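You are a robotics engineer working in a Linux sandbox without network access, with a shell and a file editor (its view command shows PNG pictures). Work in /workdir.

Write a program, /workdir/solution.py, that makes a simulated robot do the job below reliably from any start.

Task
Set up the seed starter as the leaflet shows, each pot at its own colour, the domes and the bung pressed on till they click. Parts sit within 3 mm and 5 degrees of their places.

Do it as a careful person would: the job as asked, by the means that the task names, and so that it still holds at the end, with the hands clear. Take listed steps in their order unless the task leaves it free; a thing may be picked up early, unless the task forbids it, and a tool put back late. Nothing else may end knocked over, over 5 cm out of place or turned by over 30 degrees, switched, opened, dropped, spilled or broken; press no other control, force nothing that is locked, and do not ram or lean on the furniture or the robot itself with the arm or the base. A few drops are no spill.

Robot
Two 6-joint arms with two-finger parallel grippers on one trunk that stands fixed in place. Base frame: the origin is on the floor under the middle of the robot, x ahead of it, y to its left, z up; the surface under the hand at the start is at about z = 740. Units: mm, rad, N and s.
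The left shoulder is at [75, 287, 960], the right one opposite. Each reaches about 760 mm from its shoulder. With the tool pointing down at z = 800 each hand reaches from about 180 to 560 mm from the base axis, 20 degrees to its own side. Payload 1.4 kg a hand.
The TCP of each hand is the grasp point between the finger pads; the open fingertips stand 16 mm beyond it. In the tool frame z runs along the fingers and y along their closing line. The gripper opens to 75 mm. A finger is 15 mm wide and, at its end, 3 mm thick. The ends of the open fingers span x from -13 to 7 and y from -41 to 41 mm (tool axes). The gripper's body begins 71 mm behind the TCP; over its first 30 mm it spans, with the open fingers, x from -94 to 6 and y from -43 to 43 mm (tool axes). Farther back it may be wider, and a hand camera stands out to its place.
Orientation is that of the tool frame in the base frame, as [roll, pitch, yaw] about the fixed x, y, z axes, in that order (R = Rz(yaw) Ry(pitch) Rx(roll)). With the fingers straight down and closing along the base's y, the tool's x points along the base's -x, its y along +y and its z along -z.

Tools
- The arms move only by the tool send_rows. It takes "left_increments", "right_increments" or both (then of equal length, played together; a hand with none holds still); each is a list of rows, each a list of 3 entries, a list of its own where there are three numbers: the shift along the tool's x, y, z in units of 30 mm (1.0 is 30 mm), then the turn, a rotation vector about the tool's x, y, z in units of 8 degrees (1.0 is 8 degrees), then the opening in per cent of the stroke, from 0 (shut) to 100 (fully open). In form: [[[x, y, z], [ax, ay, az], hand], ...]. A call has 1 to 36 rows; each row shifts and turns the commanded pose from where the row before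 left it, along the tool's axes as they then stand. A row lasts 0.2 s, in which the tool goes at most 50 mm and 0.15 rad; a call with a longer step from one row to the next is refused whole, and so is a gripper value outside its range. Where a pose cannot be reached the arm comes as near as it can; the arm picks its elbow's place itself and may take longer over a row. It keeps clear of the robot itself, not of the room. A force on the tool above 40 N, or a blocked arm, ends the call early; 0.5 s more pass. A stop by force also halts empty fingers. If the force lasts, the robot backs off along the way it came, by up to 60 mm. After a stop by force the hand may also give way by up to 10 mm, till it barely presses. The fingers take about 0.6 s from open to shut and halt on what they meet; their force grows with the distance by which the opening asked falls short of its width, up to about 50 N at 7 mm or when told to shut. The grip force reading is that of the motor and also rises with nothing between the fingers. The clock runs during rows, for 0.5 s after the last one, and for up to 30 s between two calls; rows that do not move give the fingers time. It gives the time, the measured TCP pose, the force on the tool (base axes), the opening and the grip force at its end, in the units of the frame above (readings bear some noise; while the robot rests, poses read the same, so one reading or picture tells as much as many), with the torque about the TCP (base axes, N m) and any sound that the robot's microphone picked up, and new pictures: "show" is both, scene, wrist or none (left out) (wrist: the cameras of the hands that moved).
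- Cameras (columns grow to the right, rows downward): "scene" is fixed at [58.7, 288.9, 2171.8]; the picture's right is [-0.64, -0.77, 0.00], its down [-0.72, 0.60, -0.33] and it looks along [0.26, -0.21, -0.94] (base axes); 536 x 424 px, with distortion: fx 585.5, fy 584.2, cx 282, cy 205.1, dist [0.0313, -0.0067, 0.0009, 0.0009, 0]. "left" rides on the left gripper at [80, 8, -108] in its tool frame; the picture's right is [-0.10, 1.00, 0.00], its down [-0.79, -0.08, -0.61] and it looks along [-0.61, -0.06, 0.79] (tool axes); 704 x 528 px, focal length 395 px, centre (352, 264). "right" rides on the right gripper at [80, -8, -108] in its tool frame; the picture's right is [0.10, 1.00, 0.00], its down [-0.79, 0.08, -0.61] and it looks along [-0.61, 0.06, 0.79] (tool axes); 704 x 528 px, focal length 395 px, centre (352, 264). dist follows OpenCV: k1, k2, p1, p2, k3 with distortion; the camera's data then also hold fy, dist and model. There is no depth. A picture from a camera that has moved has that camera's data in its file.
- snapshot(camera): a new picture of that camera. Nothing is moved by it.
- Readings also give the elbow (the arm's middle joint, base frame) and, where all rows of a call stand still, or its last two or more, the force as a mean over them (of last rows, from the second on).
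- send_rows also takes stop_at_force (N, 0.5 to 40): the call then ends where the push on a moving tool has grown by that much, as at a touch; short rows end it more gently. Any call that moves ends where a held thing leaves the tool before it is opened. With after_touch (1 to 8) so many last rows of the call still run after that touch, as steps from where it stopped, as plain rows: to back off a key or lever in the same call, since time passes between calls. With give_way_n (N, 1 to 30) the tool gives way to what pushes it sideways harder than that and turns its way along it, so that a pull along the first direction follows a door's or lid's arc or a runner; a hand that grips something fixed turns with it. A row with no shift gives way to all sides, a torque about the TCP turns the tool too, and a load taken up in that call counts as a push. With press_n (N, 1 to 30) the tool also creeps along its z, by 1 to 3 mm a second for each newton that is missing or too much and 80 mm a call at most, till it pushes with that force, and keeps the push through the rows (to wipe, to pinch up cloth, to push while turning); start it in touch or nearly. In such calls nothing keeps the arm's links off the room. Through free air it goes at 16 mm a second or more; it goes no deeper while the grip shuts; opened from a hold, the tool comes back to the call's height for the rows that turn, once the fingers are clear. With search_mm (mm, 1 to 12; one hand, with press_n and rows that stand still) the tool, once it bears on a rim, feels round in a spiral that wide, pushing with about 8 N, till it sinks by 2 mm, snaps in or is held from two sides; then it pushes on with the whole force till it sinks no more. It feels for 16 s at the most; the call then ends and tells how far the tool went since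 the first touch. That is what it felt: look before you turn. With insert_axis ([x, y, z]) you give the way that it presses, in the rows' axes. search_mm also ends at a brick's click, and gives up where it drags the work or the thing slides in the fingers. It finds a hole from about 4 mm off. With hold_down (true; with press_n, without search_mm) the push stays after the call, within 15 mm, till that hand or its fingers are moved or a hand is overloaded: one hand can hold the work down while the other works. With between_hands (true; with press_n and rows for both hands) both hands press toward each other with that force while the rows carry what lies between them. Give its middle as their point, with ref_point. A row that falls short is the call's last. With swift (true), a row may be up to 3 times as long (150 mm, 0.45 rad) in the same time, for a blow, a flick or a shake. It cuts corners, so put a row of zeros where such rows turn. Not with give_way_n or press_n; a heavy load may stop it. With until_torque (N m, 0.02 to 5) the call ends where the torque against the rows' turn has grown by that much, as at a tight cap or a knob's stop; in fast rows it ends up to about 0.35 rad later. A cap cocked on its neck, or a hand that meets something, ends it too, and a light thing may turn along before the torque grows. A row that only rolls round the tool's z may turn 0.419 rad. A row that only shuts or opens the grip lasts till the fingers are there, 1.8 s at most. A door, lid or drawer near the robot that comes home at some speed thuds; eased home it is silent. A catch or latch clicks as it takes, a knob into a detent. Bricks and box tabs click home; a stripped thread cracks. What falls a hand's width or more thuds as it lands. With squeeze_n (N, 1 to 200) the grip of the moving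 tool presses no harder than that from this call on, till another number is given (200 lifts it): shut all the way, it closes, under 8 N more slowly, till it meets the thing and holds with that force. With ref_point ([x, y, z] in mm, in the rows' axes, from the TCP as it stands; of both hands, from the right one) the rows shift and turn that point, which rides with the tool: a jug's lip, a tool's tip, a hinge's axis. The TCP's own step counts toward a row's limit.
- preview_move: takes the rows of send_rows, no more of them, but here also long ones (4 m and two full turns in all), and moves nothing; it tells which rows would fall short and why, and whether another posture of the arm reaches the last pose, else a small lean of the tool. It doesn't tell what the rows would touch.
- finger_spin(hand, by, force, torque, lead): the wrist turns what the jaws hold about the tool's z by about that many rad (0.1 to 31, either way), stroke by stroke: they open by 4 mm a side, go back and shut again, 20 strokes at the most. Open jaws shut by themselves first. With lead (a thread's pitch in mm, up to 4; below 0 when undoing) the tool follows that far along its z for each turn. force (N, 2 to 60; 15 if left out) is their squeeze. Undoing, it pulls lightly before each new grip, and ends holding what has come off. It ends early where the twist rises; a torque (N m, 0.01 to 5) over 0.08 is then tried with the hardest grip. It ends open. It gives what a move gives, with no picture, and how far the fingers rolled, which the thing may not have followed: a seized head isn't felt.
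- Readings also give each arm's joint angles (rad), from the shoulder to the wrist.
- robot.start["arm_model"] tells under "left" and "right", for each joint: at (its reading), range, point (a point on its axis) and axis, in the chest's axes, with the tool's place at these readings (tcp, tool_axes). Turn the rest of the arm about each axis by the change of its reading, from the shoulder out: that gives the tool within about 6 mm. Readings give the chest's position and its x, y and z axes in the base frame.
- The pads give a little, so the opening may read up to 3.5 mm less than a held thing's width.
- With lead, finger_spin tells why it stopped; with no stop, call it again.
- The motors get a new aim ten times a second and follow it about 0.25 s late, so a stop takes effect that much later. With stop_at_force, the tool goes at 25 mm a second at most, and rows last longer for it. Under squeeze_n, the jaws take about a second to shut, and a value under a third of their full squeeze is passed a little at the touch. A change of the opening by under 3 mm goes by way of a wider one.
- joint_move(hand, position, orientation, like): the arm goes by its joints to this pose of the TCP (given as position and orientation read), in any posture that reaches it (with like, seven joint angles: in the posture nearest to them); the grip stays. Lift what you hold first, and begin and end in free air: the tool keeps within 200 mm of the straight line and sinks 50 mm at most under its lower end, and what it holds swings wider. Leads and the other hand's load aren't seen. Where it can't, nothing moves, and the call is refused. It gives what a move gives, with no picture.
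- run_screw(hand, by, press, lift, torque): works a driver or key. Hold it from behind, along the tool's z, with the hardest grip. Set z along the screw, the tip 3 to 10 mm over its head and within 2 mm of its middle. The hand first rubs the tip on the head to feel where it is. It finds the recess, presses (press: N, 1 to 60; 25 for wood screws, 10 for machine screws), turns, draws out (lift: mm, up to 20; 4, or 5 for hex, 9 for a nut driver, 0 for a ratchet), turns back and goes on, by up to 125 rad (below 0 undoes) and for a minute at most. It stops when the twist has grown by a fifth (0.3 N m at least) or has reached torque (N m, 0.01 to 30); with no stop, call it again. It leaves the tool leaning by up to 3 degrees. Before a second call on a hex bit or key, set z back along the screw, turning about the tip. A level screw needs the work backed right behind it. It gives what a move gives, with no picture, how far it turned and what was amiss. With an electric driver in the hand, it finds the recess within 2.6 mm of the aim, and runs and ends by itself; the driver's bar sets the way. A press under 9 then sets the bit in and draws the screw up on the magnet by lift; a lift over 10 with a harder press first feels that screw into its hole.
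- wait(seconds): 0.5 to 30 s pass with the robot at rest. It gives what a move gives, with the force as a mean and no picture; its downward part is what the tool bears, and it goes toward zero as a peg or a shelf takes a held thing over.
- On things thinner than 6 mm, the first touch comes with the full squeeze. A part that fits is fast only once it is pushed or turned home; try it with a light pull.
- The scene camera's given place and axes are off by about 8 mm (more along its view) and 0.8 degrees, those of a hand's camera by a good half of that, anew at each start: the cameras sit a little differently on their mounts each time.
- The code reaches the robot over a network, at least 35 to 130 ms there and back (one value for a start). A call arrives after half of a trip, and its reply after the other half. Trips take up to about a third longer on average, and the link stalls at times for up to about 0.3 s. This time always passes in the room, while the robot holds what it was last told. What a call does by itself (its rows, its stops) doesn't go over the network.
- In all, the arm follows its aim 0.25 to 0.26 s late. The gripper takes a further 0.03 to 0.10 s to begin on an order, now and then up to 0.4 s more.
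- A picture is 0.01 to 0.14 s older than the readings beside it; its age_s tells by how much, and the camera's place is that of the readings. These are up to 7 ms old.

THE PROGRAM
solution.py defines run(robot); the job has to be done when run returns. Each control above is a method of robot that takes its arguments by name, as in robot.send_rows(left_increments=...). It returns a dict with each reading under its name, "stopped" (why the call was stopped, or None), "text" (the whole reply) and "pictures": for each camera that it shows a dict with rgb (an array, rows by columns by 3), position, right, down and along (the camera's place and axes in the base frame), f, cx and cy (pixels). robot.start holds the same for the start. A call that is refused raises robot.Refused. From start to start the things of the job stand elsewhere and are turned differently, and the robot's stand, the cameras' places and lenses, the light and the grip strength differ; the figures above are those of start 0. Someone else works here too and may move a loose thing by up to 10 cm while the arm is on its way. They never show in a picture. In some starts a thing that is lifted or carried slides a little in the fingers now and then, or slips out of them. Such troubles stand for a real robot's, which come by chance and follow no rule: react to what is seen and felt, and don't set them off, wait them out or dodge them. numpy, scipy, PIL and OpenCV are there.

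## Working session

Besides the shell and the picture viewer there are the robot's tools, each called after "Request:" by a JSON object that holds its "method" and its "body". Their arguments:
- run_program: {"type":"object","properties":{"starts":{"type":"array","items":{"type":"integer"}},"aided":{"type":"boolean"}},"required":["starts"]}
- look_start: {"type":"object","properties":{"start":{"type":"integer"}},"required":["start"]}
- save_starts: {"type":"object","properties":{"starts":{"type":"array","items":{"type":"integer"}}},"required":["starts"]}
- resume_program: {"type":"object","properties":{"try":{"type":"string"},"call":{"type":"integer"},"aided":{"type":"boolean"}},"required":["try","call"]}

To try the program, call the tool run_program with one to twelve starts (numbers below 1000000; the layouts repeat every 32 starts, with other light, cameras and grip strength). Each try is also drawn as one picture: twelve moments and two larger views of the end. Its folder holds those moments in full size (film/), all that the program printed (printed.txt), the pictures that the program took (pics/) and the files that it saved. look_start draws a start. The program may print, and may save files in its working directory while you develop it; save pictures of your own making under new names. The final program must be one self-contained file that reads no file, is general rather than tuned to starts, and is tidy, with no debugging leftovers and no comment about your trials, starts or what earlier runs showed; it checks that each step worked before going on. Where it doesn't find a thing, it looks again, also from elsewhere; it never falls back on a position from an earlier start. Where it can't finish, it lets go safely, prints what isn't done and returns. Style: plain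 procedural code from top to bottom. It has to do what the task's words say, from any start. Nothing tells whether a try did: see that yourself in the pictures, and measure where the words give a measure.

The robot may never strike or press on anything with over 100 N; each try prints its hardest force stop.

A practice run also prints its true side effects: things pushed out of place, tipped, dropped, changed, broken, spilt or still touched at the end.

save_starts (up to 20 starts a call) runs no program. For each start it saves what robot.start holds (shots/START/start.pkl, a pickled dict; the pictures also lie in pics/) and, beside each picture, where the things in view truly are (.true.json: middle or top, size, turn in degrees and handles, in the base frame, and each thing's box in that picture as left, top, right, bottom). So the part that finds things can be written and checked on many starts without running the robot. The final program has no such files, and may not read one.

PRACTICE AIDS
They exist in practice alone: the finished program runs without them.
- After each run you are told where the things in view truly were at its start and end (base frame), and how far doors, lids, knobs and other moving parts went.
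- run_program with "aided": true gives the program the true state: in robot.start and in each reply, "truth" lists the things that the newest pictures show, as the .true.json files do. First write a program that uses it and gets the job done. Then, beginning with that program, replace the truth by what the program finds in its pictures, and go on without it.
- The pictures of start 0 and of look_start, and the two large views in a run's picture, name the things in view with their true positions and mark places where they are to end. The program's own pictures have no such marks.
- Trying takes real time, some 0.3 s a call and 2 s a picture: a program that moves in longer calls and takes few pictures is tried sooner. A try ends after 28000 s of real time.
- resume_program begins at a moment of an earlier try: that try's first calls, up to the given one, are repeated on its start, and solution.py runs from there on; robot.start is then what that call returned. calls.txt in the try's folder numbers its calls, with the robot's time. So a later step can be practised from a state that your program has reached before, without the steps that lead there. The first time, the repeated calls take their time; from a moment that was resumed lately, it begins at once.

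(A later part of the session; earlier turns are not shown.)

```bash
cd /workdir; cat src/10_geom.py src/12_parts.py src/15_grip.py src/17_arm.py
```

```text
import cv2
import numpy as np
from scipy.spatial import ConvexHull
from scipy.spatial.transform import Rotation

# ---------------------------------------------------------------- poses

UP = np.array([0.0, 0.0, 1.0])


def turn(vector):
    return Rotation.from_rotvec(vector).as_matrix()


def turn_of(matrix):
    return Rotation.from_matrix(matrix).as_rotvec()


def pose(position=(0, 0, 0), axes=np.eye(3)):
    result = np.eye(4)
    result[:3, :3], result[:3, 3] = axes, position
    return result


def upright(position, yaw=0.0):
    return pose(position, turn(UP * yaw))


def carry(frame, points):
    return np.asarray(points, float) @ frame[:3, :3].T + frame[:3, 3]


def shifted(frame, shift):
    return pose(frame[:3, 3] + shift, frame[:3, :3])


def twisted(frame, twist, pivot):
    """The frame turned about a pivot by twist[3:] and shifted by twist[:3]."""
    axes = turn(twist[3:])
    return pose(pivot + axes @ (frame[:3, 3] - pivot) + twist[:3], axes @ frame[:3, :3])


def yaw_of(frame):
    return np.arctan2(frame[1, 0] - frame[0, 1], frame[0, 0] + frame[1, 1])


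def lean_of(frame):
    return np.degrees(np.arccos(np.clip(frame[2, 2], -1, 1)))


def unit(vectors):
    return vectors / (np.linalg.norm(vectors, axis=-1, keepdims=True) + 1e-12)


def soft_step(x):
    return 0.5 + 0.5 * np.tanh(x)


inv = np.linalg.inv
norm = np.linalg.norm

# ---------------------------------------------------------------- shapes


def rim(radius, z, half, at):
    """Points and outward normals round a circle, or along the sides of a rounded rectangle."""
    if not any(half):
        angle = np.linspace(0, 2 * np.pi, max(24, int(radius * 2.6)), endpoint=False)
        out = np.c_[np.cos(angle), np.sin(angle), 0 * angle]
        return out * radius + [*at, z], out
    points, normals = [], []
    for axis in (0, 1):
        count = max(2, int(half[1 - axis] / 2))
        for side in (-1, 1):
            line = np.zeros((count, 3))
            line[:, axis] = side * (half[axis] + radius)
            line[:, 1 - axis] = half[1 - axis] * (2 * np.arange(count) + 1 - count) / count
            points.append(line + [*at, z])
            normals.append(np.tile(np.eye(3)[axis] * side, (count, 1)))
    return np.vstack(points), np.vstack(normals)


def hull(points):
    planes = ConvexHull(points).equations
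    centre = (points.min(0) + points.max(0)) / 2
    return {"planes": planes[np.unique(planes.round(3), axis=0, return_index=True)[1]],
            "centre": centre, "reach": norm(points - centre, axis=1).max()}


def solid(colour, profile, half=(0, 0), at=(0, 0), clear=False):
    """A convex body: a (radius, z) profile swept round an axis or round a rectangle."""
    profile = np.array(profile, float)
    step = unit(np.diff(profile, axis=0))
    slopes = np.vstack([[0, -1], np.c_[step[:, 1], -step[:, 0]], [0, 1]])
    points, across, below, above = [], [], [], []
    for i, (radius, z) in enumerate(profile):
        ring, out = rim(radius, z, half, at)
        points.append(ring)
        across.append(out)
        below.append(out * slopes[i, 0] + UP * slopes[i, 1])
        above.append(out * slopes[i + 1, 0] + UP * slopes[i + 1, 1])
    angle = (np.arange(16) + 0.5) * np.pi / 8
    out = np.c_[np.cos(angle), np.sin(angle)]
    corners = np.vstack([np.c_[np.sign(out) * half + out * r + at, np.full(16, z)] for r, z in profile])
    return {"colour": colour, "profile": profile, "slopes": slopes, "half": half, "at": at, "clear": clear,
            "points": np.vstack(points), "along": np.cross(UP, np.vstack(across)),
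            "below": np.vstack(below), "above": np.vstack(above), **hull(corners)}


def mark(colour, radius, z, side, half=(0, 0), at=(0, 0), halves=(True, True), sunk=False):
    """An edge within a thing's outline, on its near or far half or both. The colour lies on the
    given side of it: "out" from the axis, "in" towards it, "below" or "above"."""
    points, out = rim(radius, z, half, at)
    away = {"out": -out, "in": out, "below": 0 * out + UP, "above": 0 * out - UP}[side]
    return {"colour": colour, "points": points, "along": np.cross(UP, out), "out": out, "away": away,
            "halves": halves, "sunk": sunk}


def solid_outline(body, eye):
    """Points of a body's outline as seen from the eye, with its direction and outward normal there."""
    to_eye = eye - body["points"]
    edge = (to_eye * body["below"]).sum(1) * (to_eye * body["above"]).sum(1) < 0
    points, along = [body["points"][edge]], [body["along"][edge]]
    away = [unit(body["below"][edge] + body["above"][edge])]
    signs = [(1, 1), (1, -1), (-1, 1), (-1, -1)] if any(body["half"]) else [(0, 0)]
    for (r0, z0), (r1, z1), (nr, nz) in zip(body["profile"], body["profile"][1:], body["slopes"][1:]):
        count = max(1, int(np.hypot(r1 - r0, z1 - z0) / 2.5))
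        part = (np.arange(count) + 0.5)[:, None] / count
        for sign in signs:
            centre = np.multiply(sign, body["half"]) + body["at"]
            offset = eye[:2] - centre
            cosine = (r0 - nz * (eye[2] - z0) / nr) / (norm(offset) + 1e-9)
            for side in (-1, 1) if abs(cosine) < 1 else ():
                angle = np.arctan2(offset[1], offset[0]) + side * np.arccos(cosine)
                out = np.array([np.cos(angle), np.sin(angle), 0])
                if (out[:2] * sign >= 0).all():
                    line = out * (r1 - r0) + UP * (z1 - z0)
                    points.append(np.r_[centre, z0] + out * r0 + part * line)
                    along.append(np.tile(unit(line), (count, 1)))
                    away.append(np.tile(out * nr + UP * nz, (count, 1)))
    return np.vstack(points), np.vstack(along), np.vstack(away)


def mark_outline(edge, eye):
    facing = (unit(eye - edge["points"]) * edge["out"]).sum(1)
    if all(edge["halves"]):
        keep = np.ones(len(facing), bool)
    else:
        keep = facing > 0.15 if edge["halves"][0] else facing < -0.15
    return edge["points"][keep], edge["along"][keep], edge["away"][keep]


def ray_hits(body, eye, points):
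    """Where the rays from the eye enter a body: 0 is the eye, 1 the point, infinity a miss."""
    rays = points - eye
    to_centre = body["centre"] - eye
    near = to_centre @ to_centre - (unit(rays) @ to_centre) ** 2 < body["reach"] ** 2
    result = np.full(len(points), np.inf)
    if near.any():
        slope = rays[near] @ body["planes"][:, :3].T
        cross = -(body["planes"][:, :3] @ eye + body["planes"][:, 3]) / np.where(slope == 0, 1e-9, slope)
        enter = np.where(slope < 0, cross, -np.inf).max(1)
        leave = np.where(slope >= 0, cross, np.inf).min(1)
        result[near] = np.where((enter < leave) & (leave > 0), enter, np.inf)
    return result


# ---------------------------------------------------------------- the kit (mm, each part from its foot)

TABLE, BOARD = 740.0, 748.0
COLOURS = ("purple", "orange", "blue")
POT_HOLES = ((-8, 95), (-8, 29), (-8, -37))
STEM_HOLE, FILLER_HOLE = (20, -105), (-28, -105)
TROUGH_FLOOR, RING_TOP, DECK_SEAT, TROUGH_RIM, DECK_THICKNESS = 4.0, 20.3, 50.0, 56.0, 5.8
NEAR, FAR = (True, False), (False, True)


def pot_shape(colour):
    return [solid(colour, [(20, 0), (21, 1), (23.5, 30)]), solid(colour, [(28.3, 30), (28.3, 34.6)]),
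            solid(colour, [(24.7, 34.6), (24.7, 47), (23.7, 48)]), mark("light", 21.6, 48, "out")]


def trough_shape():
    profile = [(0.3, 0), (2.9, 1.1), (4, 3.7), (4, 52.3), (2.9, 54.9), (0.3, 56)]
    walls = [solid(None, [(0.3, 2), (0.3, 55.6)], half, np.multiply(at, side))
             for half, at in (((1.5, 133), (58, 0)), ((58, 1.5), (0, 133))) for side in (-1, 1)]
    return [solid("pale", profile, (59, 134), clear=True), mark("light", 0.3, TROUGH_RIM, "out", (56.6, 131.7), sunk=True),
            mark("light", 13, RING_TOP, "out", at=STEM_HOLE), *walls]


def deck_shape():
    half, top = (55.7, 130.7), DECK_THICKNESS
    shape = [solid(None, [(0.3, 0), (0.3, top)], half), solid("shade", [(0.3, top), (0.3, 28)], (2.8, 96), (48, 29)),
             mark("green", 0.3, top, "in", half, halves=FAR), mark("light", 0.3, top, "in", half, halves=NEAR),
             mark("shade", 0.3, 0, "above", half, halves=NEAR)]
    for at, radius in [(hole, 24.6) for hole in POT_HOLES] + [(FILLER_HOLE, 10.9), (STEM_HOLE, 5.9)]:
        shape += [mark("green", radius, top, "out", at=at, halves=NEAR),
                  mark("light", radius, top, "out", at=at, halves=FAR)]
        if radius > 8:
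            shape.append(mark("shade", radius, 0, "above", at=at, halves=FAR, sunk=True))
    return shape


SHAPES = {
    "trough": trough_shape(),
    "deck": deck_shape(),
    "float": [solid("pale", [(12.6, 0), (12.6, 18.1), (11.1, 19.6)]), solid("red", [(3.9, 19.6), (3.9, 75), (1.5, 78)])],
    "block": [solid("brown", [(15.8, 0), (17.3, 1.5), (20.8, 53.3), (18.7, 56.9)])],
    "dome": [solid("teal", [(28, 4), (28, 37.1), (25, 45), (10, 49.9)], clear=True),
             solid("green", [(7.8, 49.9), (7.8, 63), (6.8, 64)]),
             mark("shade", 28.1, 0, "above", halves=NEAR), mark("shade", 27.8, 0, "above", halves=FAR),
             mark("shade", 28.1, 4, "below")],
    "bung": [solid("yellow", [(8.9, 0), (10.1, 1.5), (10.1, 8)]), solid("yellow", [(15.4, 8), (15.4, 10.9)]),
             solid("yellow", [(11.6, 10.9), (11.6, 25), (10.6, 26)])],
    **{colour: pot_shape(colour) for colour in COLOURS}}

# For each kind: half sizes along x and y, height, and the colour, height and radius of its most telling patch.
SIZES = {"trough": (63, 138, 56), "deck": (56, 131, 28), "float": (13, 13, 78), "block": (21, 21, 68),
         "dome": (28, 28, 64), "bung": (16, 16, 26), **{colour: (29, 29, 48) for colour in COLOURS}}
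PATCHES = {"trough": ("pale", 35, 80), "deck": ("green", 5, 80), "float": ("red", 50, 8), "block": ("brown", 35, 20),
           "dome": ("green", 57, 8), "bung": ("yellow", 15, 13), **{colour: (colour, 35, 26) for colour in COLOURS}}

# ---------------------------------------------------------------- the gripper (tool frame)

STROKE = 75.0
# The edge of the finger on the +y side as its camera sees it: down its back, round the tip and up its pad.
FINGER_EDGE = np.array([[6.3, 22.6, -48.1], [5.8, 7.5, -10.8], [5.8, 2.8, 15.6], [5.3, 0.4, 17.8],
                        [-7.5, -0.3, 14.7], [-54.1, 2.3, -38.3]])
FINGER_CORNER = np.array([5.8, 0.0, 16.5])


def finger_shape(side):
    """The edges of a fully open finger."""
    corners = (FINGER_EDGE + [0, STROKE / 2, 0]) * [1, side, 1]
    shape = []
    for i, count, away in ((0, 14, (0, side, 0)), (1, 10, (0, side, 0)), (3, 4, (0, -side, 0)), (4, 16, (0, -side, 0))):
        line = corners[i + 1] - corners[i]
        shape.append({"colour": "black", "points": corners[i] + np.linspace(0.15, 0.88, count)[:, None] * line,
                      "along": np.tile(unit(line), (count, 1)), "away": np.tile(away, (count, 1)),
                      "out": np.zeros((count, 3)), "halves": (True, True), "sunk": True})
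    return shape


def gripper_shape(opening):
    """The fingers and the gripper's body, a little too large, as they hide things from a camera."""
    tip = [[7, -1, 18.5], [7, 3.6, 18.5], [-8.5, -1, 16], [-8.5, 3.6, 16]]
    waist = [[7, -0.5, -10], [7, 8.5, -10], [-32, -0.5, -10], [-32, 8.5, -10]]
    root = [[7, 1, -57], [7, 29, -57], [-74, 1, -57], [-74, 29, -57], [7, 25, -46]]
    width = max(opening / 2 + 30, 50)
    pieces = [np.array([[x, y, z] for x in (-94, 8) for y in (-width, width) for z in (-240, -55)], float)]
    for side in (-1, 1):
        pieces += [(np.array(piece) + [0, opening / 2, 0]) * [1, side, 1] for piece in (tip + waist, waist + root)]
    return [{"colour": None, "clear": False, **hull(piece)} for piece in pieces]


# ---------------------------------------------------------------- the arms

HANDS = ("left", "right")
JOINTS = [0, 1, 3, 4, 5, 6]
MIDDLE_POSTURE = np.array([0, 0.75, 1.25, 1.1, 1.57, 0])
FRICTION_LAG = np.array([0.0047, 0.016, 0.010, 0.011, 0.0085, 0.006])
FINGERS_DOWN = np.diag([-1.0, 1.0, -1.0])


def leaning(heading, lean):
    """Tool axes with the fingers closing level and leaning from straight down towards the heading."""
    return turn(UP * heading) @ turn([0, -np.radians(lean), 0]) @ FINGERS_DOWN


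def make_arm(start, hand):
    model = start["arm_model"][hand]
    chest = pose(start["chest position"], Rotation.from_matrix(np.transpose(start["chest axes"])).as_matrix())
    limits = np.array(model["range"])[JOINTS]
    tool = pose(model["tcp"], Rotation.from_matrix(np.transpose(model["tool_axes"])).as_matrix())
    arm = {"at": np.array(model["at"])[JOINTS], "points": carry(chest, np.array(model["point"])[JOINTS]),
           "axes": unit(np.array(model["axis"])[JOINTS] @ chest[:3, :3].T), "tool": chest @ tool,
           "low": limits[:, 0] + [0.05, 0.05, 0.3, 0.04, 0.05, 0.05], "high": limits[:, 1] - 0.04,
           "errors": np.r_[np.zeros(9), np.radians([0.8, 0.3, 0.9])]}
    arm["middle"] = read_tool(arm, MIDDLE_POSTURE)[1][:3]
    return arm


def read_tool(arm, angles):
    """The tool's pose as the motors read it at these angles, and its twist for a turn of each joint."""
    chain, points, axes = np.eye(4), [], []
    for point, axis, step in zip(arm["points"], arm["axes"], turn(arm["axes"] * (angles - arm["at"])[:, None])):
        points.append(carry(chain, point))
        axes.append(chain[:3, :3] @ axis)
        chain = chain @ pose(point - step @ point, step)
    tool = chain @ arm["tool"]
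    return tool, np.vstack([np.cross(axes, tool[:3, 3] - points).T, np.transpose(axes)])


def true_tool(arm, angles):
    """The same with the arm's errors (joint zeros, a shift, sag), and the tool's twist for each of those."""
    zeros, shift, sag = arm["errors"][:6], arm["errors"][6:9], arm["errors"][9:]
    levers = -read_tool(arm, angles)[1][2, 1:4] / 500
    tool, slopes = read_tool(arm, angles + zeros + np.r_[0, sag * levers, 0, 0])
    by_error = np.hstack([slopes - np.vstack([arm["middle"], np.zeros((3, 6))]), np.eye(6)[:, :3], slopes[:, 1:4] * levers])
    return shifted(tool, shift - arm["middle"] @ zeros), slopes, by_error


def solve_angles(arm, model, target, angles, limited=True):
    """Joint angles that bring the tool to the target, and by how many mm they miss it."""
    scale = np.array([1, 1, 1, 250, 250, 250])
    for _ in range(40):
        tool, slopes = model(arm, angles)[:2]
        miss = np.r_[target[:3, 3] - tool[:3, 3], turn_of(target[:3, :3] @ tool[:3, :3].T)] * scale
        if norm(miss) < 0.02:
            break
        slopes = slopes * scale[:, None]
        step = np.linalg.solve(slopes.T @ slopes + 9 * np.eye(6), slopes.T @ miss)
        before, angles = angles, angles + step * min(1, 0.3 / abs(step).max())
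        if limited:
            angles = np.clip(angles, arm["low"], arm["high"])
        if abs(angles - before).max() < 1e-5:
            break
    return angles, norm(miss)
```

```bash
cd /workdir; cat src/20_vision.py src/25_world.py
```

```text
# ---------------------------------------------------------------- pictures

WOOD_TINT = np.array([0.19, -0.38])


def tint(rgb):
    """Red and blue against green, and brightness, all as logarithms."""
    logs = np.log(np.maximum(rgb, 0) + 8)
    return logs[..., 0] - logs[..., 1], logs[..., 2] - logs[..., 1], logs[..., 1]


def make_view(picture):
    """A picture made ready for measuring, with the camera's pose as the robot reads it."""
    rgb = np.asarray(picture["rgb"]).astype(np.float32)
    focal = np.array([picture["f"], picture.get("fy", picture["f"])])
    centre = np.array([picture["cx"], picture["cy"]]) - 0.5
    if picture.get("dist") is not None:
        lens = np.array([[focal[0], 0, centre[0]], [0, focal[1], centre[1]], [0, 0, 1]])
        rgb = cv2.undistort(rgb, lens, np.asarray(picture["dist"], float))
    rgb = cv2.GaussianBlur(rgb, (0, 0), 0.6)
    red, blue, light = tint(rgb[::4, ::4])
    wood = (red > 0.06) & (red < 0.4) & (blue < -0.22) & (blue > -0.65)
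    cast = np.zeros(2)
    if wood.mean() > 0.1:
        cast = np.clip([np.median(red[wood]), np.median(blue[wood])] - WOOD_TINT, -0.06, 0.06)
    axes = Rotation.from_matrix(np.column_stack([picture["right"], picture["down"], picture["along"]]))
    return {"rgb": rgb, "focal": focal, "centre": centre, "cast": cast, "maps": {},
            "light": np.percentile(light, 75), "camera": pose(picture["position"], axes.as_matrix())}


def likeness(colour, rgb, view):
    """How much these pixels look like a colour, from 0 to 1."""
    red, blue, light = tint(rgb)
    red, blue, light = red - view["cast"][0], blue - view["cast"][1], light - view["light"]
    tests = {"green": (-0.15 - red, 0.12 - blue, blue + 0.65),
             "blue": (-0.08 - red, blue - 0.1),
             "purple": (red - 0.06, blue - 0.08),
             "orange": (red - 0.37, -0.55 - blue),
             "red": (red - 0.42, blue + 0.55, 0.12 - blue),
             "yellow": (0.27 - red, red + 0.15, -0.62 - blue),
             "brown": ((-0.42 - light) / 3, red + 0.06, 0.36 - red, blue + 0.4, 0.12 - blue),
             "pale": (blue - red + 0.36, red + 0.2, 0.2 - blue, (light + 1) / 3),
             "teal": (-0.01 - red, red + 0.25, 0.1 - blue),
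             "black": ((-0.3 - light) / 3, 0.2 - red)}[colour]
    return np.prod([soft_step(test / 0.07) for test in tests], axis=0)


def contrast(colour, inner, outer, view):
    """How much two rows of pixels look like the inside and the outside of an edge of that colour."""
    if colour in ("light", "shade"):
        step = (tint(inner)[2] - tint(outer)[2]) * (1 if colour == "light" else -1)
        return np.clip(step / 0.2, 0, 1)
    inside, outside = likeness(colour, inner, view), likeness(colour, outer, view)
    faint = 0.3 * np.clip(np.log((inside + 1e-4) / (outside + 1e-4)), 0, 1)
    return np.clip(1.5 * (inside - outside), faint, 1)


def project(view, points):
    local = carry(inv(view["camera"]), points)
    depth = np.maximum(local[..., 2], 1.0)
    return local[..., :2] / depth[..., None] * view["focal"] + view["centre"], depth


def sample(image, pixels):
    pixels = np.asarray(pixels, np.float32)
    return cv2.remap(image, pixels[..., 0], pixels[..., 1], cv2.INTER_LINEAR, borderMode=cv2.BORDER_REPLICATE)


def in_picture(view, pixels, margin=4):
    return ((pixels > margin) & (pixels < np.array(view["rgb"].shape[1::-1]) - 1 - margin)).all(-1)


def outline(view, thing, others):
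    """The visible edges of a thing: points, their colours and their outward normals in the picture."""
    eye = carry(inv(thing["pose"]), view["camera"][:3, 3])
    opaque = [body for body in thing["shape"] if "planes" in body and not body["clear"]]
    pieces = []
    for part in thing["shape"]:
        if part["colour"] is None:
            continue
        if "planes" in part:
            points, along, away = solid_outline(part, eye)
            probe, limit = points + 0.8 * away, np.inf
        else:
            points, along, away = mark_outline(part, eye)
            probe, limit = points + unit(eye - points), -np.inf if part["sunk"] else 1
        keep = np.ones(len(points), bool)
        for body in opaque:
            if body is not part:
                keep &= ray_hits(body, eye, probe) >= limit
        pieces.append((points[keep], along[keep], away[keep], np.full(keep.sum(), part["colour"], "U6")))
    points, along, away, colours = (np.concatenate(column) for column in zip(*pieces))
    points, axes = carry(thing["pose"], points), thing["pose"][:3, :3]
    pixels, depth = project(view, points)
    tangent = project(view, points + along @ axes.T)[0] - pixels
    normals = unit(tangent[:, ::-1] * [1, -1])
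    outward = ((project(view, points + away @ axes.T)[0] - pixels) * normals).sum(1)
    keep = in_picture(view, pixels) & (depth > 25) & (abs(outward) * depth > 0.12 * view["focal"][0])
    for other in others:
        if other is not thing and keep.any():
            back = inv(other["pose"])
            eye, local = carry(back, view["camera"][:3, 3]), carry(back, points)
            for body in other["shape"]:
                if "planes" in body and not body["clear"]:
                    keep &= ray_hits(body, eye, local) > 1 - 2.0 / depth
    return {"points": points[keep], "colours": colours[keep], "pixels": pixels[keep],
            "normals": (normals * np.sign(outward)[:, None])[keep],
            "weight": np.minimum(norm(tangent, axis=1)[keep] * 2.5 / 4, 1)}


def find_edges(view, edges, reach):
    """For each outline point the offset in pixels to the best edge of its colour, and that edge's strength."""
    if not len(edges["points"]):
        return np.zeros(0), np.zeros(0)
    steps = np.arange(-reach - 2.5, reach + 2.6, 0.5)
    rgb = sample(view["rgb"], edges["pixels"][:, None] + steps[:, None] * edges["normals"][:, None])
    slope = norm(rgb[:, 2:] - rgb[:, :-2], axis=2)[:, 3:-3]
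    before, middle, after = slope[:, :-2], slope[:, 1:-1], slope[:, 2:]
    score = np.zeros(middle.shape)
    for colour in set(edges["colours"]):
        rows = edges["colours"] == colour
        score[rows] = contrast(colour, rgb[rows, 1:-9], rgb[rows, 9:-1], view)
    score *= (middle >= before) & (middle > after)
    score *= middle / (middle + 8)
    steps = steps[5:-5]
    best = np.arange(len(score)), (score * (1 - 0.5 * (steps / reach) ** 2)).argmax(1)
    fine = (after[best] - before[best]) / (2 * (2 * middle[best] - before[best] - after[best]) + 1e-6)
    return steps[best[1]] + 0.5 * np.clip(fine, -0.5, 0.5), score[best]


def edge_slopes(view, edges, pivot):
    """Pixels that each edge point moves along its normal for a twist of the thing about the pivot."""
    local = carry(inv(view["camera"]), edges["points"])
    scaled = edges["normals"] * view["focal"] / local[:, 2:]
    push = np.c_[scaled, -(scaled * local[:, :2]).sum(1) / local[:, 2]] @ view["camera"][:3, :3].T
    return np.c_[push, np.cross(edges["points"] - pivot, push)]


# ---------------------------------------------------------------- what is known of the room
# Hands, cameras and parts are nodes of a tree. Each has a pose on its parent, and one Kalman filter holds
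# the uncertainty of all these poses and of the arms' errors. Every picture refines them together.

PLAY = (1.2, 1.2, 1.2, 0.3, 0.3, 0.3)
ARM_SPREAD = np.r_[np.radians([1, 1.5, 1.5, 3, 3, 4]), 6, 6, 6, np.radians([0.5, 0.5, 0.5])]


def spread_of(spread):
    """A covariance from three spreads in mm and three in degrees."""
    return np.diag(np.r_[spread[:3], np.radians(spread[3:])] ** 2)


def new_states(world, covariance):
    first = len(world["cov"])
    world["cov"] = np.pad(world["cov"], (0, len(covariance)))
    world["cov"][first:, first:] = covariance
    return slice(first, len(world["cov"]))


def add_node(world, name, parent, local, spread, shape=(), kind=None):
    node = {"name": name, "parent": parent, "local": local, "shape": shape, "kind": kind, "support": 0.0,
            "seen": 0.0, "states": new_states(world, spread_of(spread))}
    world["nodes"][name] = node
    refresh(world)
    return node


def refresh(world):
    """Work out every node's pose in the base frame."""
    def place(node):
        if "arm" in node:
            return node["model"][0] @ node["local"]
        return node["local"] if node["parent"] is None else place(node["parent"]) @ node["local"]

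    for node in world["nodes"].values():
        if "arm" in node:
            node["model"] = true_tool(node["arm"], node["angles"])
    for node in world["nodes"].values():
        node["pose"] = place(node)


def twists(world, node):
    """The node's twist about the base's origin for a change of each state."""
    result = np.zeros((6, len(world["cov"])))
    while node is not None:
        about = np.eye(6)
        about[:3, 3:] = np.cross(np.eye(3), node["pose"][:3, 3])
        result[:, node["states"]] = about @ np.kron(np.eye(2), node["pose"][:3, :3])
        if "arm" in node:
            result[:, node["arm"]["states"]] = about @ node["model"][2]
        node = node["parent"]
    return result


def nudge(world, change):
    for node in world["nodes"].values():
        step = change[node["states"]]
        node["local"] = node["local"] @ pose(step[:3], turn(step[3:]))
        if "arm" in node:
            node["arm"]["errors"] = node["arm"]["errors"] + change[node["arm"]["states"]]
    refresh(world)


def loosen(world, node, spread):
    world["cov"][node["states"], node["states"]] += spread_of(spread)


def set_node(world, node, parent, place, spread):
    """Put a node on a parent at a pose in the base frame, and forget what was known of it."""
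    node["parent"], node["local"] = parent, place if parent is None else inv(parent["pose"]) @ place
    world["cov"][node["states"]] = world["cov"][:, node["states"]] = 0
    loosen(world, node, spread)
    refresh(world)


def parts_of(world):
    return [node for node in world["nodes"].values() if node["kind"]]


def root_of(node):
    return node if node["parent"] is None else root_of(node["parent"])


def take_reply(world, reply):
    """Bring the hands up to date with a reply's readings."""
    world["reply"] = reply
    for name in HANDS:
        hand = world["nodes"][name]
        reading = pose(reply[name + "_position"], Rotation.from_euler("xyz", reply[name + "_orientation"]).as_matrix())
        coarse = np.array(reply[name + "_joint angles"])[JOINTS]
        angles = solve_angles(hand["arm"], read_tool, reading, coarse, limited=False)[0]
        kept = np.exp(-np.sqrt(norm(angles - hand["angles"])))
        hand["local"] = pose(hand["local"][:3, 3] * kept, turn(turn_of(hand["local"][:3, :3]) * kept))
        world["cov"][hand["states"]] *= kept
        world["cov"][:, hand["states"]] *= kept
        loosen(world, hand, np.multiply(PLAY, np.sqrt(1 - kept ** 2)))
        if abs(reply[name + "_opening"] - hand["opening"]) > 0.4:
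            hand["opening"] = reply[name + "_opening"]
            hand["shape"] = gripper_shape(hand["opening"])
        hand["angles"], hand["reading"] = angles, reading
    refresh(world)


def make_world(robot):
    start = robot.start
    world = {"robot": robot, "nodes": {}, "cov": np.zeros((0, 0))}
    add_node(world, "scene camera", None, make_view(start["pictures"]["scene"])["camera"], (5, 5, 12, 0.6, 0.6, 0.6))
    for name, side in zip(HANDS, (1, -1)):
        hand = add_node(world, name, None, np.eye(4), PLAY)
        arm = make_arm(start, name)
        arm["states"] = new_states(world, np.diag(ARM_SPREAD ** 2))
        hand.update(arm=arm, angles=arm["at"], opening=-1.0, grip=100.0, held=None, side=side)
        axes = [[-0.0975 * side, -0.7869, -0.6093], [0.9952, -0.077 * side, -0.0598 * side], [0, -0.6122, 0.7907]]
        mount = pose((80, 8 * side, -108), Rotation.from_matrix(axes).as_matrix())
        hand["camera"] = add_node(world, name + " camera", hand, mount, (2.6, 2.6, 6.5, 0.3, 0.3, 0.3))
        hand["fingers"] = [add_node(world, f"{name} finger {way}", hand, np.eye(4), (0.1, 0.1, 0.1, 0, 0, 0),
                                    finger_shape(way)) for way in (1, -1)]
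    take_reply(world, start)
    for name in HANDS:
        world["nodes"][name]["aim"] = world["nodes"][name]["reading"]
    return world


# ---------------------------------------------------------------- measuring in pictures


def edges_of(world, view, node):
    view["camera"] = view["node"]["pose"]
    hiding = [world["nodes"][name] for name in HANDS] + parts_of(world) if node["kind"] else []
    return outline(view, node, [other for other in hiding if not other.get("lost")])


def state_slopes(world, view, node, edges):
    return edge_slopes(view, edges, np.zeros(3)) @ (twists(world, node) - twists(world, view["node"]))


def colour_map(view, colour):
    if colour not in view["maps"]:
        view["maps"][colour] = cv2.GaussianBlur(likeness(colour, view["rgb"], view).astype(np.float32), (0, 0), 1.2)
    return view["maps"][colour]


def region_score(view, edges, pixels, gap):
    """For each placing of an outline (rows of pixels), how well it has its colours inside and not outside."""
    total = np.zeros(len(pixels))
    for colour in set(edges["colours"]) - {"light", "shade"}:
        rows = edges["colours"] == colour
        image, step = colour_map(view, colour), gap * edges["normals"][rows]
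        drop = sample(image, pixels[:, rows] - step) - sample(image, pixels[:, rows] + step)
        total += np.maximum(drop, 0) @ edges["weight"][rows]
    return total


def grid(span, step):
    line = np.arange(-int(span / step), int(span / step) + 1) * step
    return np.stack(np.meshgrid(line, line), -1).reshape(-1, 2)


def rough_offsets(world, view, nodes):
    """Slide and roll the outlines of these nodes together, as far as they may be off, to where they fit best."""
    outlines = [edges_of(world, view, node) for node in nodes]
    slopes = np.vstack([state_slopes(world, view, node, edges) for node, edges in zip(nodes, outlines)])
    if len(slopes) < 10:
        return {}
    span = np.clip(3.5 * np.percentile(np.sqrt(((slopes @ world["cov"]) * slopes).sum(1)), 80), 8, 90)
    few = {key: np.concatenate([edges[key] for edges in outlines])[::len(slopes) // 400 + 1] for key in outlines[0]}
    centre = few["pixels"].mean(0)
    size = np.sqrt(((few["pixels"] - centre) ** 2).sum(1).mean())
    step = max(2, span / 22)
    shifts, best = grid(span, step), (0, np.eye(2), np.zeros(2))
    most = min(0.5 * span / size, 0.2)
    for roll in np.linspace(-most, most, 2 * min(int(most * size / step), 5) + 3):
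        rolled = turn(UP * roll)[:2, :2]
        scores = region_score(view, few, (few["pixels"] - centre) @ rolled.T + centre + shifts[:, None], step + 0.5)
        scores *= 1 - 0.15 * (shifts ** 2).sum(1) / span ** 2 - 0.05 * (roll / most) ** 2
        if scores.max() > best[0]:
            best = scores.max(), rolled, shifts[scores.argmax()]
    moves = [(edges["pixels"] - centre) @ (best[1] - np.eye(2)).T + best[2] for edges in outlines]
    return {node["name"]: (edges, (move * edges["normals"]).sum(1), edges["weight"] / 8)
            for node, edges, move in zip(nodes, outlines, moves)}


def fine_offsets(world, view, nodes, reach):
    """The offsets of these nodes' outlines to the nearest edges. Notes how much of each has an edge on it."""
    found = {}
    for node in nodes:
        edges = edges_of(world, view, node)
        offsets, strength = find_edges(view, edges, reach)
        node["seen"] = edges["weight"].sum()
        node["support"] = edges["weight"] @ ((strength > 0.12) & (abs(offsets) < 1.3)) / (node["seen"] + 1e-6)
        found[node["name"]] = edges, offsets, strength * edges["weight"] / (1 + (2.5 * offsets / reach) ** 2) / 1.5
    return found


def filter_step(world, view, found, moved):
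    """One Gauss-Newton step of the filter's update. Gives the whole change so far and the new covariance."""
    size = len(moved)
    information, pull = np.zeros((size, size)), np.zeros(size)
    for name, (edges, offsets, weight) in found.items():
        slopes = state_slopes(world, view, world["nodes"][name], edges)
        information += slopes.T @ (slopes * weight[:, None])
        pull += slopes.T @ (weight * offsets)
    covariance = np.linalg.solve(np.eye(size) + world["cov"] @ information, world["cov"])
    total = covariance @ (pull + information @ moved)
    nudge(world, total - moved)
    return total, (covariance + covariance.T) / 2


def fit(world, view, groups, rough=True, reaches=(7, 5, 4, 3, 2.5, 2, 2)):
    """Fit groups of nodes to a picture. Nodes whose outlines find too few edges are left out."""
    nodes = [node for group in groups for node in group]
    moved, found = np.zeros(len(world["cov"])), {}
    for group in groups:
        if group and rough:
            found.update(rough_offsets(world, view, group))
    moved, covariance = filter_step(world, view, found, moved)
    used = nodes
    for i, reach in enumerate(reaches):
        found = fine_offsets(world, view, used, reach)
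        used = [node for node in used if node["seen"] > 2 and (i < 3 or node["support"] > 0.3)]
        moved, covariance = filter_step(world, view, {node["name"]: found[node["name"]] for node in used}, moved)
    world["cov"] = covariance
    fine_offsets(world, view, nodes, 2)


def view_from(world, camera, picture):
    return {**make_view(picture), "node": camera, "camera": camera["pose"]}


def candidates(view, kind, area, count):
    """Places in an area (x0, x1, y0, y1) where a view from above shows a patch like that of this kind."""
    colour, height, radius = PATCHES[kind]
    x, y = np.meshgrid(np.arange(area[0], area[1], 2.0), np.arange(area[2], area[3], 2.0))
    pixels = project(view, np.dstack([x, y, 0 * x + BOARD + height]))[0]
    plan = sample(colour_map(view, colour), pixels) * in_picture(view, pixels)
    blob = cv2.GaussianBlur(plan, (0, 0), radius / 3) - 0.8 * cv2.GaussianBlur(plan, (0, 0), radius / 1.5)
    peaks = np.argwhere((blob >= cv2.dilate(blob, np.ones((11, 11)))) & (blob > 0.01))
    peaks = sorted(map(tuple, peaks), key=lambda peak: -blob[peak])[:count]
    return [np.array([x[peak], y[peak]]) for peak in peaks]


def search(world, view, kind, area):
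    """Poses at which a part of this kind seems to stand in the area, each with a score, the best first."""
    view["camera"] = view["node"]["pose"]
    large = kind in ("trough", "deck")
    hands = [world["nodes"][name] for name in HANDS]
    results = []
    for spot in candidates(view, kind, area, 4 if large else 10):
        place, yaw = np.r_[spot, TABLE if kind == "trough" else BOARD], 0.0
        stages = ((60, 5, 0.5, 13), (8, 1.5, 0.06, 9)) if large else ((30, 3, 0, 1), (5, 1, 0, 1))
        for span, step, swing, count in stages:
            shifts, options = np.pad(grid(span, step), ((0, 0), (0, 1))), []
            for angle in yaw + np.linspace(-swing, swing, count):
                edges = outline(view, {"shape": SHAPES[kind], "pose": upright(place, angle)}, hands)
                edges = {key: value[::len(value) // 150 + 1] for key, value in edges.items()}
                coloured = ~np.isin(edges["colours"], ("light", "shade"))
                pixels, depth = project(view, edges["points"] + shifts[:, None])
                gap = max(1.5, 0.8 * step * view["focal"][0] / depth.mean()) if coloured.any() else 0
                scores = region_score(view, edges, pixels, gap) / (edges["weight"] @ coloured + 3)
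                options.append((scores.max(), angle, place + shifts[scores.argmax()]))
            score, yaw, place = max(options, key=lambda option: option[0])
        results.append((score, upright(place, yaw)))
    return sorted(results, key=lambda result: -result[0])
```

```bash
cd /workdir; cat src/30_motion.py src/35_look.py dev/hooks.py dev/util.py dev/e4.py dev/e5.py
```

```text
# ---------------------------------------------------------------- moving


def distance(a, b):
    """How far apart two poses are in mm, with a turn counted at a lever of 300 mm."""
    return max(norm(b[:3, 3] - a[:3, 3]), 300 * norm(turn_of(b[:3, :3] @ a[:3, :3].T)))


def line(a, b, pace):
    """Poses evenly spaced on the way from a to b."""
    count = max(1, int(np.ceil(distance(a, b) / pace)))
    twist = np.r_[b[:3, 3] - a[:3, 3], turn_of(b[:3, :3] @ a[:3, :3].T)]
    return [twisted(a, twist * (i + 1) / count, a[:3, 3]) for i in range(count)]


def send(world, hand, aims, **options):
    """Send the rows that take the commanded pose through these poses. Says whether they all ran."""
    rows, ends, before = [], [], hand["aim"]
    for aim in aims:
        for end in line(before, aim, 44):
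            step = inv(before) @ end
            rows.append([(step[:3, 3] / 30).tolist(), (np.degrees(turn_of(step[:3, :3])) / 8).tolist(), hand["grip"]])
            ends.append(end)
            before = end
    for first in range(0, len(rows), 36):
        reply = world["robot"].send_rows(**{hand["name"] + "_increments": rows[first:first + 36]}, **options)
        take_reply(world, reply)
        hand["aim"] = ends[first:first + 36][-1]
        if reply["stopped"] or "commanded pose is now" in reply["text"]:
            hand["aim"] = hand["reading"]
            return False
    return True


def lags(hand):
    return solve_angles(hand["arm"], read_tool, hand["aim"], hand["angles"], limited=False)[0] - hand["angles"]


def move(world, hand, targets, pace=30, **options):
    """Move the tool along straight lines through true poses, and ease it in at the end.
    Each joint is led by as much as its friction makes it trail."""
    arm, path, places = hand["arm"], [hand["angles"]], [hand["pose"]]
    for target in targets:
        places += line(places[-1], target, pace)
    places[-1:] = line(places[-2], places[-1], 12)
    for place in places[1:]:
        path.append(solve_angles(arm, true_tool, place @ inv(hand["local"]), path[-1])[0])
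    lead, aims = lags(hand), []
    for last, angles in zip(path, path[1:]):
        moving = (abs(angles - last) > 1e-4) & (abs(np.array(path) - last).max(0) > FRICTION_LAG / 4)
        lead = np.where(moving, FRICTION_LAG * np.sign(angles - last), lead)
        if not aims:
            aims.append(read_tool(arm, last + lead)[0])
        aims.append(read_tool(arm, np.clip(angles + lead, arm["low"] - 0.03, arm["high"] + 0.03))[0])
    return send(world, hand, aims, **options)


def set_grip(world, hand, opening, **options):
    hand["grip"] = float(np.clip(100 * opening / STROKE, 0, 100))
    return send(world, hand, [hand["aim"]] * 3, **options)


# ---------------------------------------------------------------- looking

KIT = ("trough", "deck", *COLOURS, "bung", "block", "block", "block", "dome", "dome", "dome", "float")
WORK_AREA = (280, 720, -480, 600)


def take_view(world, hand=None):
    """A new picture from a hand's camera, or from the scene camera."""
    if hand is None:
        return view_from(world, world["nodes"]["scene camera"], world["robot"].snapshot(camera="scene")["pictures"]["scene"])
    send(world, hand, [hand["aim"]], show="wrist")
    return view_from(world, hand["camera"], world["reply"]["pictures"][hand["name"]])


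def look(world, hand, parts):
    """Take a picture with this hand and fit these parts to it, in groups that move together."""
    view = take_view(world, hand)
    groups = {}
    for part in parts:
        groups.setdefault(root_of(part)["name"] if "arm" in root_of(part) else "table", []).append(part)
    fit(world, view, list(groups.values()))
    return view


def rest_pose(hand):
    return pose((270, 450 * hand["side"], 970), leaning(0.5 * hand["side"], 5))


def learn_camera(world, hand):
    """Find how a hand's camera sits on its mount from the edges of the open fingers over the bare table."""
    for x, y in ((330, 130), (300, 220), (330, 60)):
        move(world, hand, [pose((x, y * hand["side"], 900), leaning(-0.5 * hand["side"], -10))])
        loosen(world, hand["camera"], (2, 2, 4, 0, 0, 0))
        fit(world, take_view(world, hand), [[finger] for finger in hand["fingers"]])
        if min(finger["support"] for finger in hand["fingers"]) > 0.7:
            break


def overlap(kind, place, other):
    """Whether a part of this kind at this pose would stand where another part is."""
    (small, small_place), (large, large_place) = sorted([(kind, place), (other["kind"], other["pose"])],
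                                                        key=lambda pair: SIZES[pair[0]][1])
    offset = (inv(large_place) @ small_place)[:2, 3]
    return (abs(offset) < np.add(SIZES[large][:2], 0.4 * SIZES[small][0])).all()


def survey(world):
    view = take_view(world)
    for kind in dict.fromkeys(KIT):
        count = 0
        for score, place in search(world, view, kind, WORK_AREA):
            if count < KIT.count(kind) and score > 0.2 and not any(overlap(kind, place, other) for other in parts_of(world)):
                count += 1
                name = f"{kind} {count}" if KIT.count(kind) > 1 else kind
                add_node(world, name, None, place, (50, 50, 0.3, 0.1, 0.1, 5 if SIZES[kind][1] > 100 else 0), SHAPES[kind], kind)
    fit(world, view, [parts_of(world)], rough=False, reaches=(3, 2.5, 2, 2, 2))


# ================================================================ DEV HOOKS
import pickle, os, time
np.set_printoptions(precision=1, suppress=True, linewidth=200)
DEV = {"calls": 0, "log": [], "t0": time.time(), "n": 0}
def draw_view(view, things, others, sc=1., reach=3):
    im = cv2.resize(np.clip(view['rgb'], 0, 255).astype(np.uint8)[..., ::-1], None, fx=sc, fy=sc, interpolation=cv2.INTER_CUBIC).copy()
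    for t in things:
        e = outline(view, t, others if t["kind"] else []); d, s = find_edges(view, e, reach)
        for p, dd, ss in zip(e['pixels'], d, s):
            c = (0, 0, 255) if ss < .12 else (0, 255, 0) if abs(dd) < 1 else (0, 255, 255)
            cv2.circle(im, tuple(((p + .5) * sc * 16 - 8).astype(int).tolist()), 14, c, -1, cv2.LINE_AA, 4)
    return im
class Spy:
    def __init__(s, robot): s.r = robot; s.start = robot.start; s.Refused = robot.Refused
    def __getattr__(s, name):
        f = getattr(s.r, name)
        def call(*a, **k):
            r = f(*a, **k); DEV["calls"] += 1
            DEV["log"].append((name, k, {q: v for q, v in r.items() if q not in ("pictures", "left", "right", "scene")}))
            if r.get("truth"): DEV["truth"] = r["truth"]
            extra = [l for l in r.get("text", "").split("\n") if l and not l.startswith(("left_", "right_", "right joints", "left joints", "time_s", "chest", "Picture", "picture"))]
            if DEV.get("text") or r.get("stopped") or "sound" in r.get("text", "").lower(): print("   call", DEV["calls"], name, r.get("stopped"), extra)
            return r
        return call
def save_world(world, tag):
    robot = world.pop("robot"); reply = world.pop("reply")
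    pickle.dump((world, DEV["calls"]), open(f"w_{tag}.pkl", "wb")); world["robot"] = robot; world["reply"] = reply
    print("== checkpoint", tag, "call", DEV["calls"], "time", reply.get("time_s"), "real %.0f" % (time.time() - DEV["t0"]))
def load_world(robot, path):
    world, DEV["calls"] = pickle.load(open(path, "rb")); world["robot"] = robot; take_reply(world, robot.start)
    for p in parts_of(world): p["shape"] = SHAPES[p["kind"]]
    return world
def dump_log(): pickle.dump(DEV["log"], open("log.pkl", "wb"))
_fit = fit
def fit(world, view, groups, *a, **k):
    nodes = [n for g in groups for n in g]
    before = {n["name"]: inv(view["node"]["pose"]) @ n["pose"] for n in nodes}
    t = time.time()
    result = _fit(world, view, groups, *a, **k)
    DEV["n"] += 1
    view["camera"] = view["node"]["pose"]
    others = [world["nodes"][h] for h in HANDS] + [p for p in parts_of(world) if not p.get("lost")]
    scene = view["node"]["name"].startswith("scene")
    im = draw_view(view, nodes, others, 2. if scene else 1.5)
    name = f"v{DEV['calls']:03d}_{view['node']['name'][:5].strip()}"
    while os.path.exists(name + ".jpg"): name += "x"
    cv2.imwrite(name + ".jpg", im if scene else im[::-1, ::-1], [cv2.IMWRITE_JPEG_QUALITY, 88])
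    print(f"  fit {name} {time.time()-t:.1f}s", " ".join(f"{n['name']}:{n['support']:.2f}/{n['seen']:.0f}/{norm((inv(view['camera']) @ n['pose'] - before[n['name']])[:3, 3]):.1f}" for n in nodes if n["seen"] > 2))
    return result
TRUE_NAME = {'seed starter trough': 'trough', 'water level float': 'float', 'seed starter deck': 'deck', 'purple starter pot': 'purple', 'orange starter pot': 'orange', 'blue starter pot': 'blue', 'compost block': 'block', 'seedling dome': 'dome', 'filler bung': 'bung'}
def compare(world):
    T = DEV.get("truth") or []
    if isinstance(T, dict): T = T.get("things", T)
    out = []
    for p in parts_of(world):
        c = carry(p["pose"], [0, 0, SIZES[p["kind"]][2] / 2])
        m = [t for t in T if TRUE_NAME.get(t["name"]) == p["kind"]]
        if m:
            t = min(m, key=lambda t: norm(np.array(t["centre"]) - c))
            out.append(f"{p['name']} {c - t['centre']} tilt {lean_of(p['pose']):.1f}/{t['tilt']}" + (f" yaw {np.degrees(yaw_of(p['pose'])) - 90 - t['yaw']:.1f}" if p["kind"] in ("deck", "trough") else ""))
    print("  vs truth:", "; ".join(out))
def rel(a, b):
    m = inv(b["pose"] if isinstance(b, dict) else b) @ (a["pose"] if isinstance(a, dict) else a)
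    return f"{m[:3,3].round(1)} rot {np.degrees(turn_of(m[:3,:3])).round(1)}"
def grasp_pose(place, heading, lean, tip, at=(0, 0)):
    axes = leaning(heading, lean)
    pad = carry(place, [*at, tip]) + UP * (axes @ ([0, 0, 10] - FINGER_CORNER))[2]
    return pose(pad - axes @ [0, 0, 10], axes)
def heading_to(hand, point):
    x, y = (point - hand["arm"]["points"][0])[:2]
    return np.arctan2(y, x)
def view_pose(hand, point, heading, lean=30, away=330, below=16, aside=0):
    axes = leaning(heading + aside, lean)
    down = np.radians(52.3 - lean + below)
    eye = point - away * np.array([np.cos(heading) * np.cos(down), np.sin(heading) * np.cos(down), -np.sin(down)])
    return pose(eye - axes @ [80, 0, -108], axes)
def holding_pose(part, point, heading):
    axis = part["local"][:3, 2]
    axes = leaning(heading, np.degrees(np.arctan2(-axis[0], -axis[2])))
    axes = turn(np.cross(axes @ axis, UP)) @ axes
    return pose(point - axes @ part["local"][:3, 3], axes)
def state(world, hand):
    r = world["reply"]; n = hand["name"]
    return f"F {r[n+'_force']} open {r[n+'_opening']} gf {r[n+'_grip_force']} lag {lags(hand)*1e3} aim-read {hand['aim'][:3,3]-hand['reading'][:3,3]} q {hand['angles'].round(2).tolist()}"
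def grasp_pose(place, heading, lean, tip, at=(0, 0)):
    axes = leaning(heading, lean)
    pad = carry(place, [*at, tip]) + UP * (axes @ ([0, 0, 10] - FINGER_CORNER))[2]
    return pose(pad - axes @ [0, 0, 10], axes)
def heading_to(hand, point):
    x, y = (point - hand["arm"]["points"][0])[:2]
    return np.arctan2(y, x)
def view_pose(hand, point, heading, lean=30, away=330, below=16):
    axes = leaning(heading, lean)
    down = np.radians(52.3 - lean + below)
    eye = point - away * np.array([np.cos(heading) * np.cos(down), np.sin(heading) * np.cos(down), -np.sin(down)])
    return pose(eye - axes @ [80, 0, -108], axes)
def run(robot):
    robot = Spy(robot); world = make_world(robot); N = world["nodes"]; L, R = N["left"], N["right"]
    for hand in (L, R):
        learn_camera(world, hand)
        move(world, hand, [rest_pose(hand)])
    survey(world); compare(world)
    P = lambda *names: [p for p in parts_of(world) if p["kind"] in names]
    for hand, point, hd, ln in ((R, (500, -200, 770), .3, 15), (R, (550, -40, 770), .7, 25), (L, (520, 350, 770), 0, 15), (L, (550, 100, 770), -.5, 25)):
        move(world, hand, [view_pose(hand, np.array(point), hd, ln, 380, 10)])
        look(world, hand, parts_of(world)); compare(world)
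        if point[0] == 550: move(world, hand, [pose((330, 300 * hand["side"], 950), leaning(0, 10))])
    save_world(world, "seen")
    part = N["float"]; hd = heading_to(R, part["pose"][:3, 3])
    set_grip(world, R, 50)
    for up in (60, 25, 0):
        T = shifted(grasp_pose(part["pose"], hd, 25, 45), UP * up)
        move(world, R, [T]); print("arrive", rel(R, T)); look(world, R, parts_of(world)); compare(world)
        print("after look", rel(R, shifted(grasp_pose(part["pose"], hd, 25, 45), UP * up)))
    save_world(world, "at")
    DEV["text"] = True
    set_grip(world, R, 0, squeeze_n=25); print(world["reply"]["right_opening"], world["reply"]["right_grip_force"])
    set_node(world, part, R, part["pose"], (1.5, 1.5, 1, 2, 2, 0)); print("in hand", rel(part, R))
    look(world, R, parts_of(world)); print("in hand", rel(part, R))
    move(world, R, [shifted(R["pose"], UP * 20), shifted(R["pose"], UP * 85)], pace=15); loosen(world, part, (1, 1, 1, 2, 2, 0))
    look(world, R, parts_of(world)); print("in hand", rel(part, R)); compare(world)
    save_world(world, "held")
    dump_log()
def run(robot):
    robot = Spy(robot); world = load_world(robot, "/workdir/runs/010_start5/w_held.pkl"); N = world["nodes"]; L, R = N["left"], N["right"]
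    part, trough = N["float"], N["trough"]
    spot = lambda z: carry(trough["pose"], [*STEM_HOLE, z])
    hd = heading_to(R, spot(0))
    move(world, L, [view_pose(L, spot(30), -.9, 25, 330, 16, -.2)]); print(state(world, L))
    move(world, R, [holding_pose(part, spot(90), hd)]); loosen(world, part, (.5, .5, .5, 1, 1, 0))
    look(world, R, parts_of(world))
    for z in (45, 30, 25):
        move(world, R, [holding_pose(part, spot(z), hd)], pace=12); print("arrive", rel(part, pose(spot(z))), state(world, R))
        look(world, R, parts_of(world)); print("own look", rel(part, pose(spot(z))))
        look(world, L, parts_of(world)); print("other look", rel(part, pose(spot(z))), "in hand", rel(part, R))
    save_world(world, "over")
    DEV["text"] = True
    for z in (20, 15, 10, 5, 0):
        move(world, R, [holding_pose(part, spot(z), hd)], pace=12); print("arrive", z, rel(part, pose(spot(0))), state(world, R))
    look(world, R, parts_of(world)); print("own look", rel(part, pose(spot(0)))); compare(world)
    dump_log()
```

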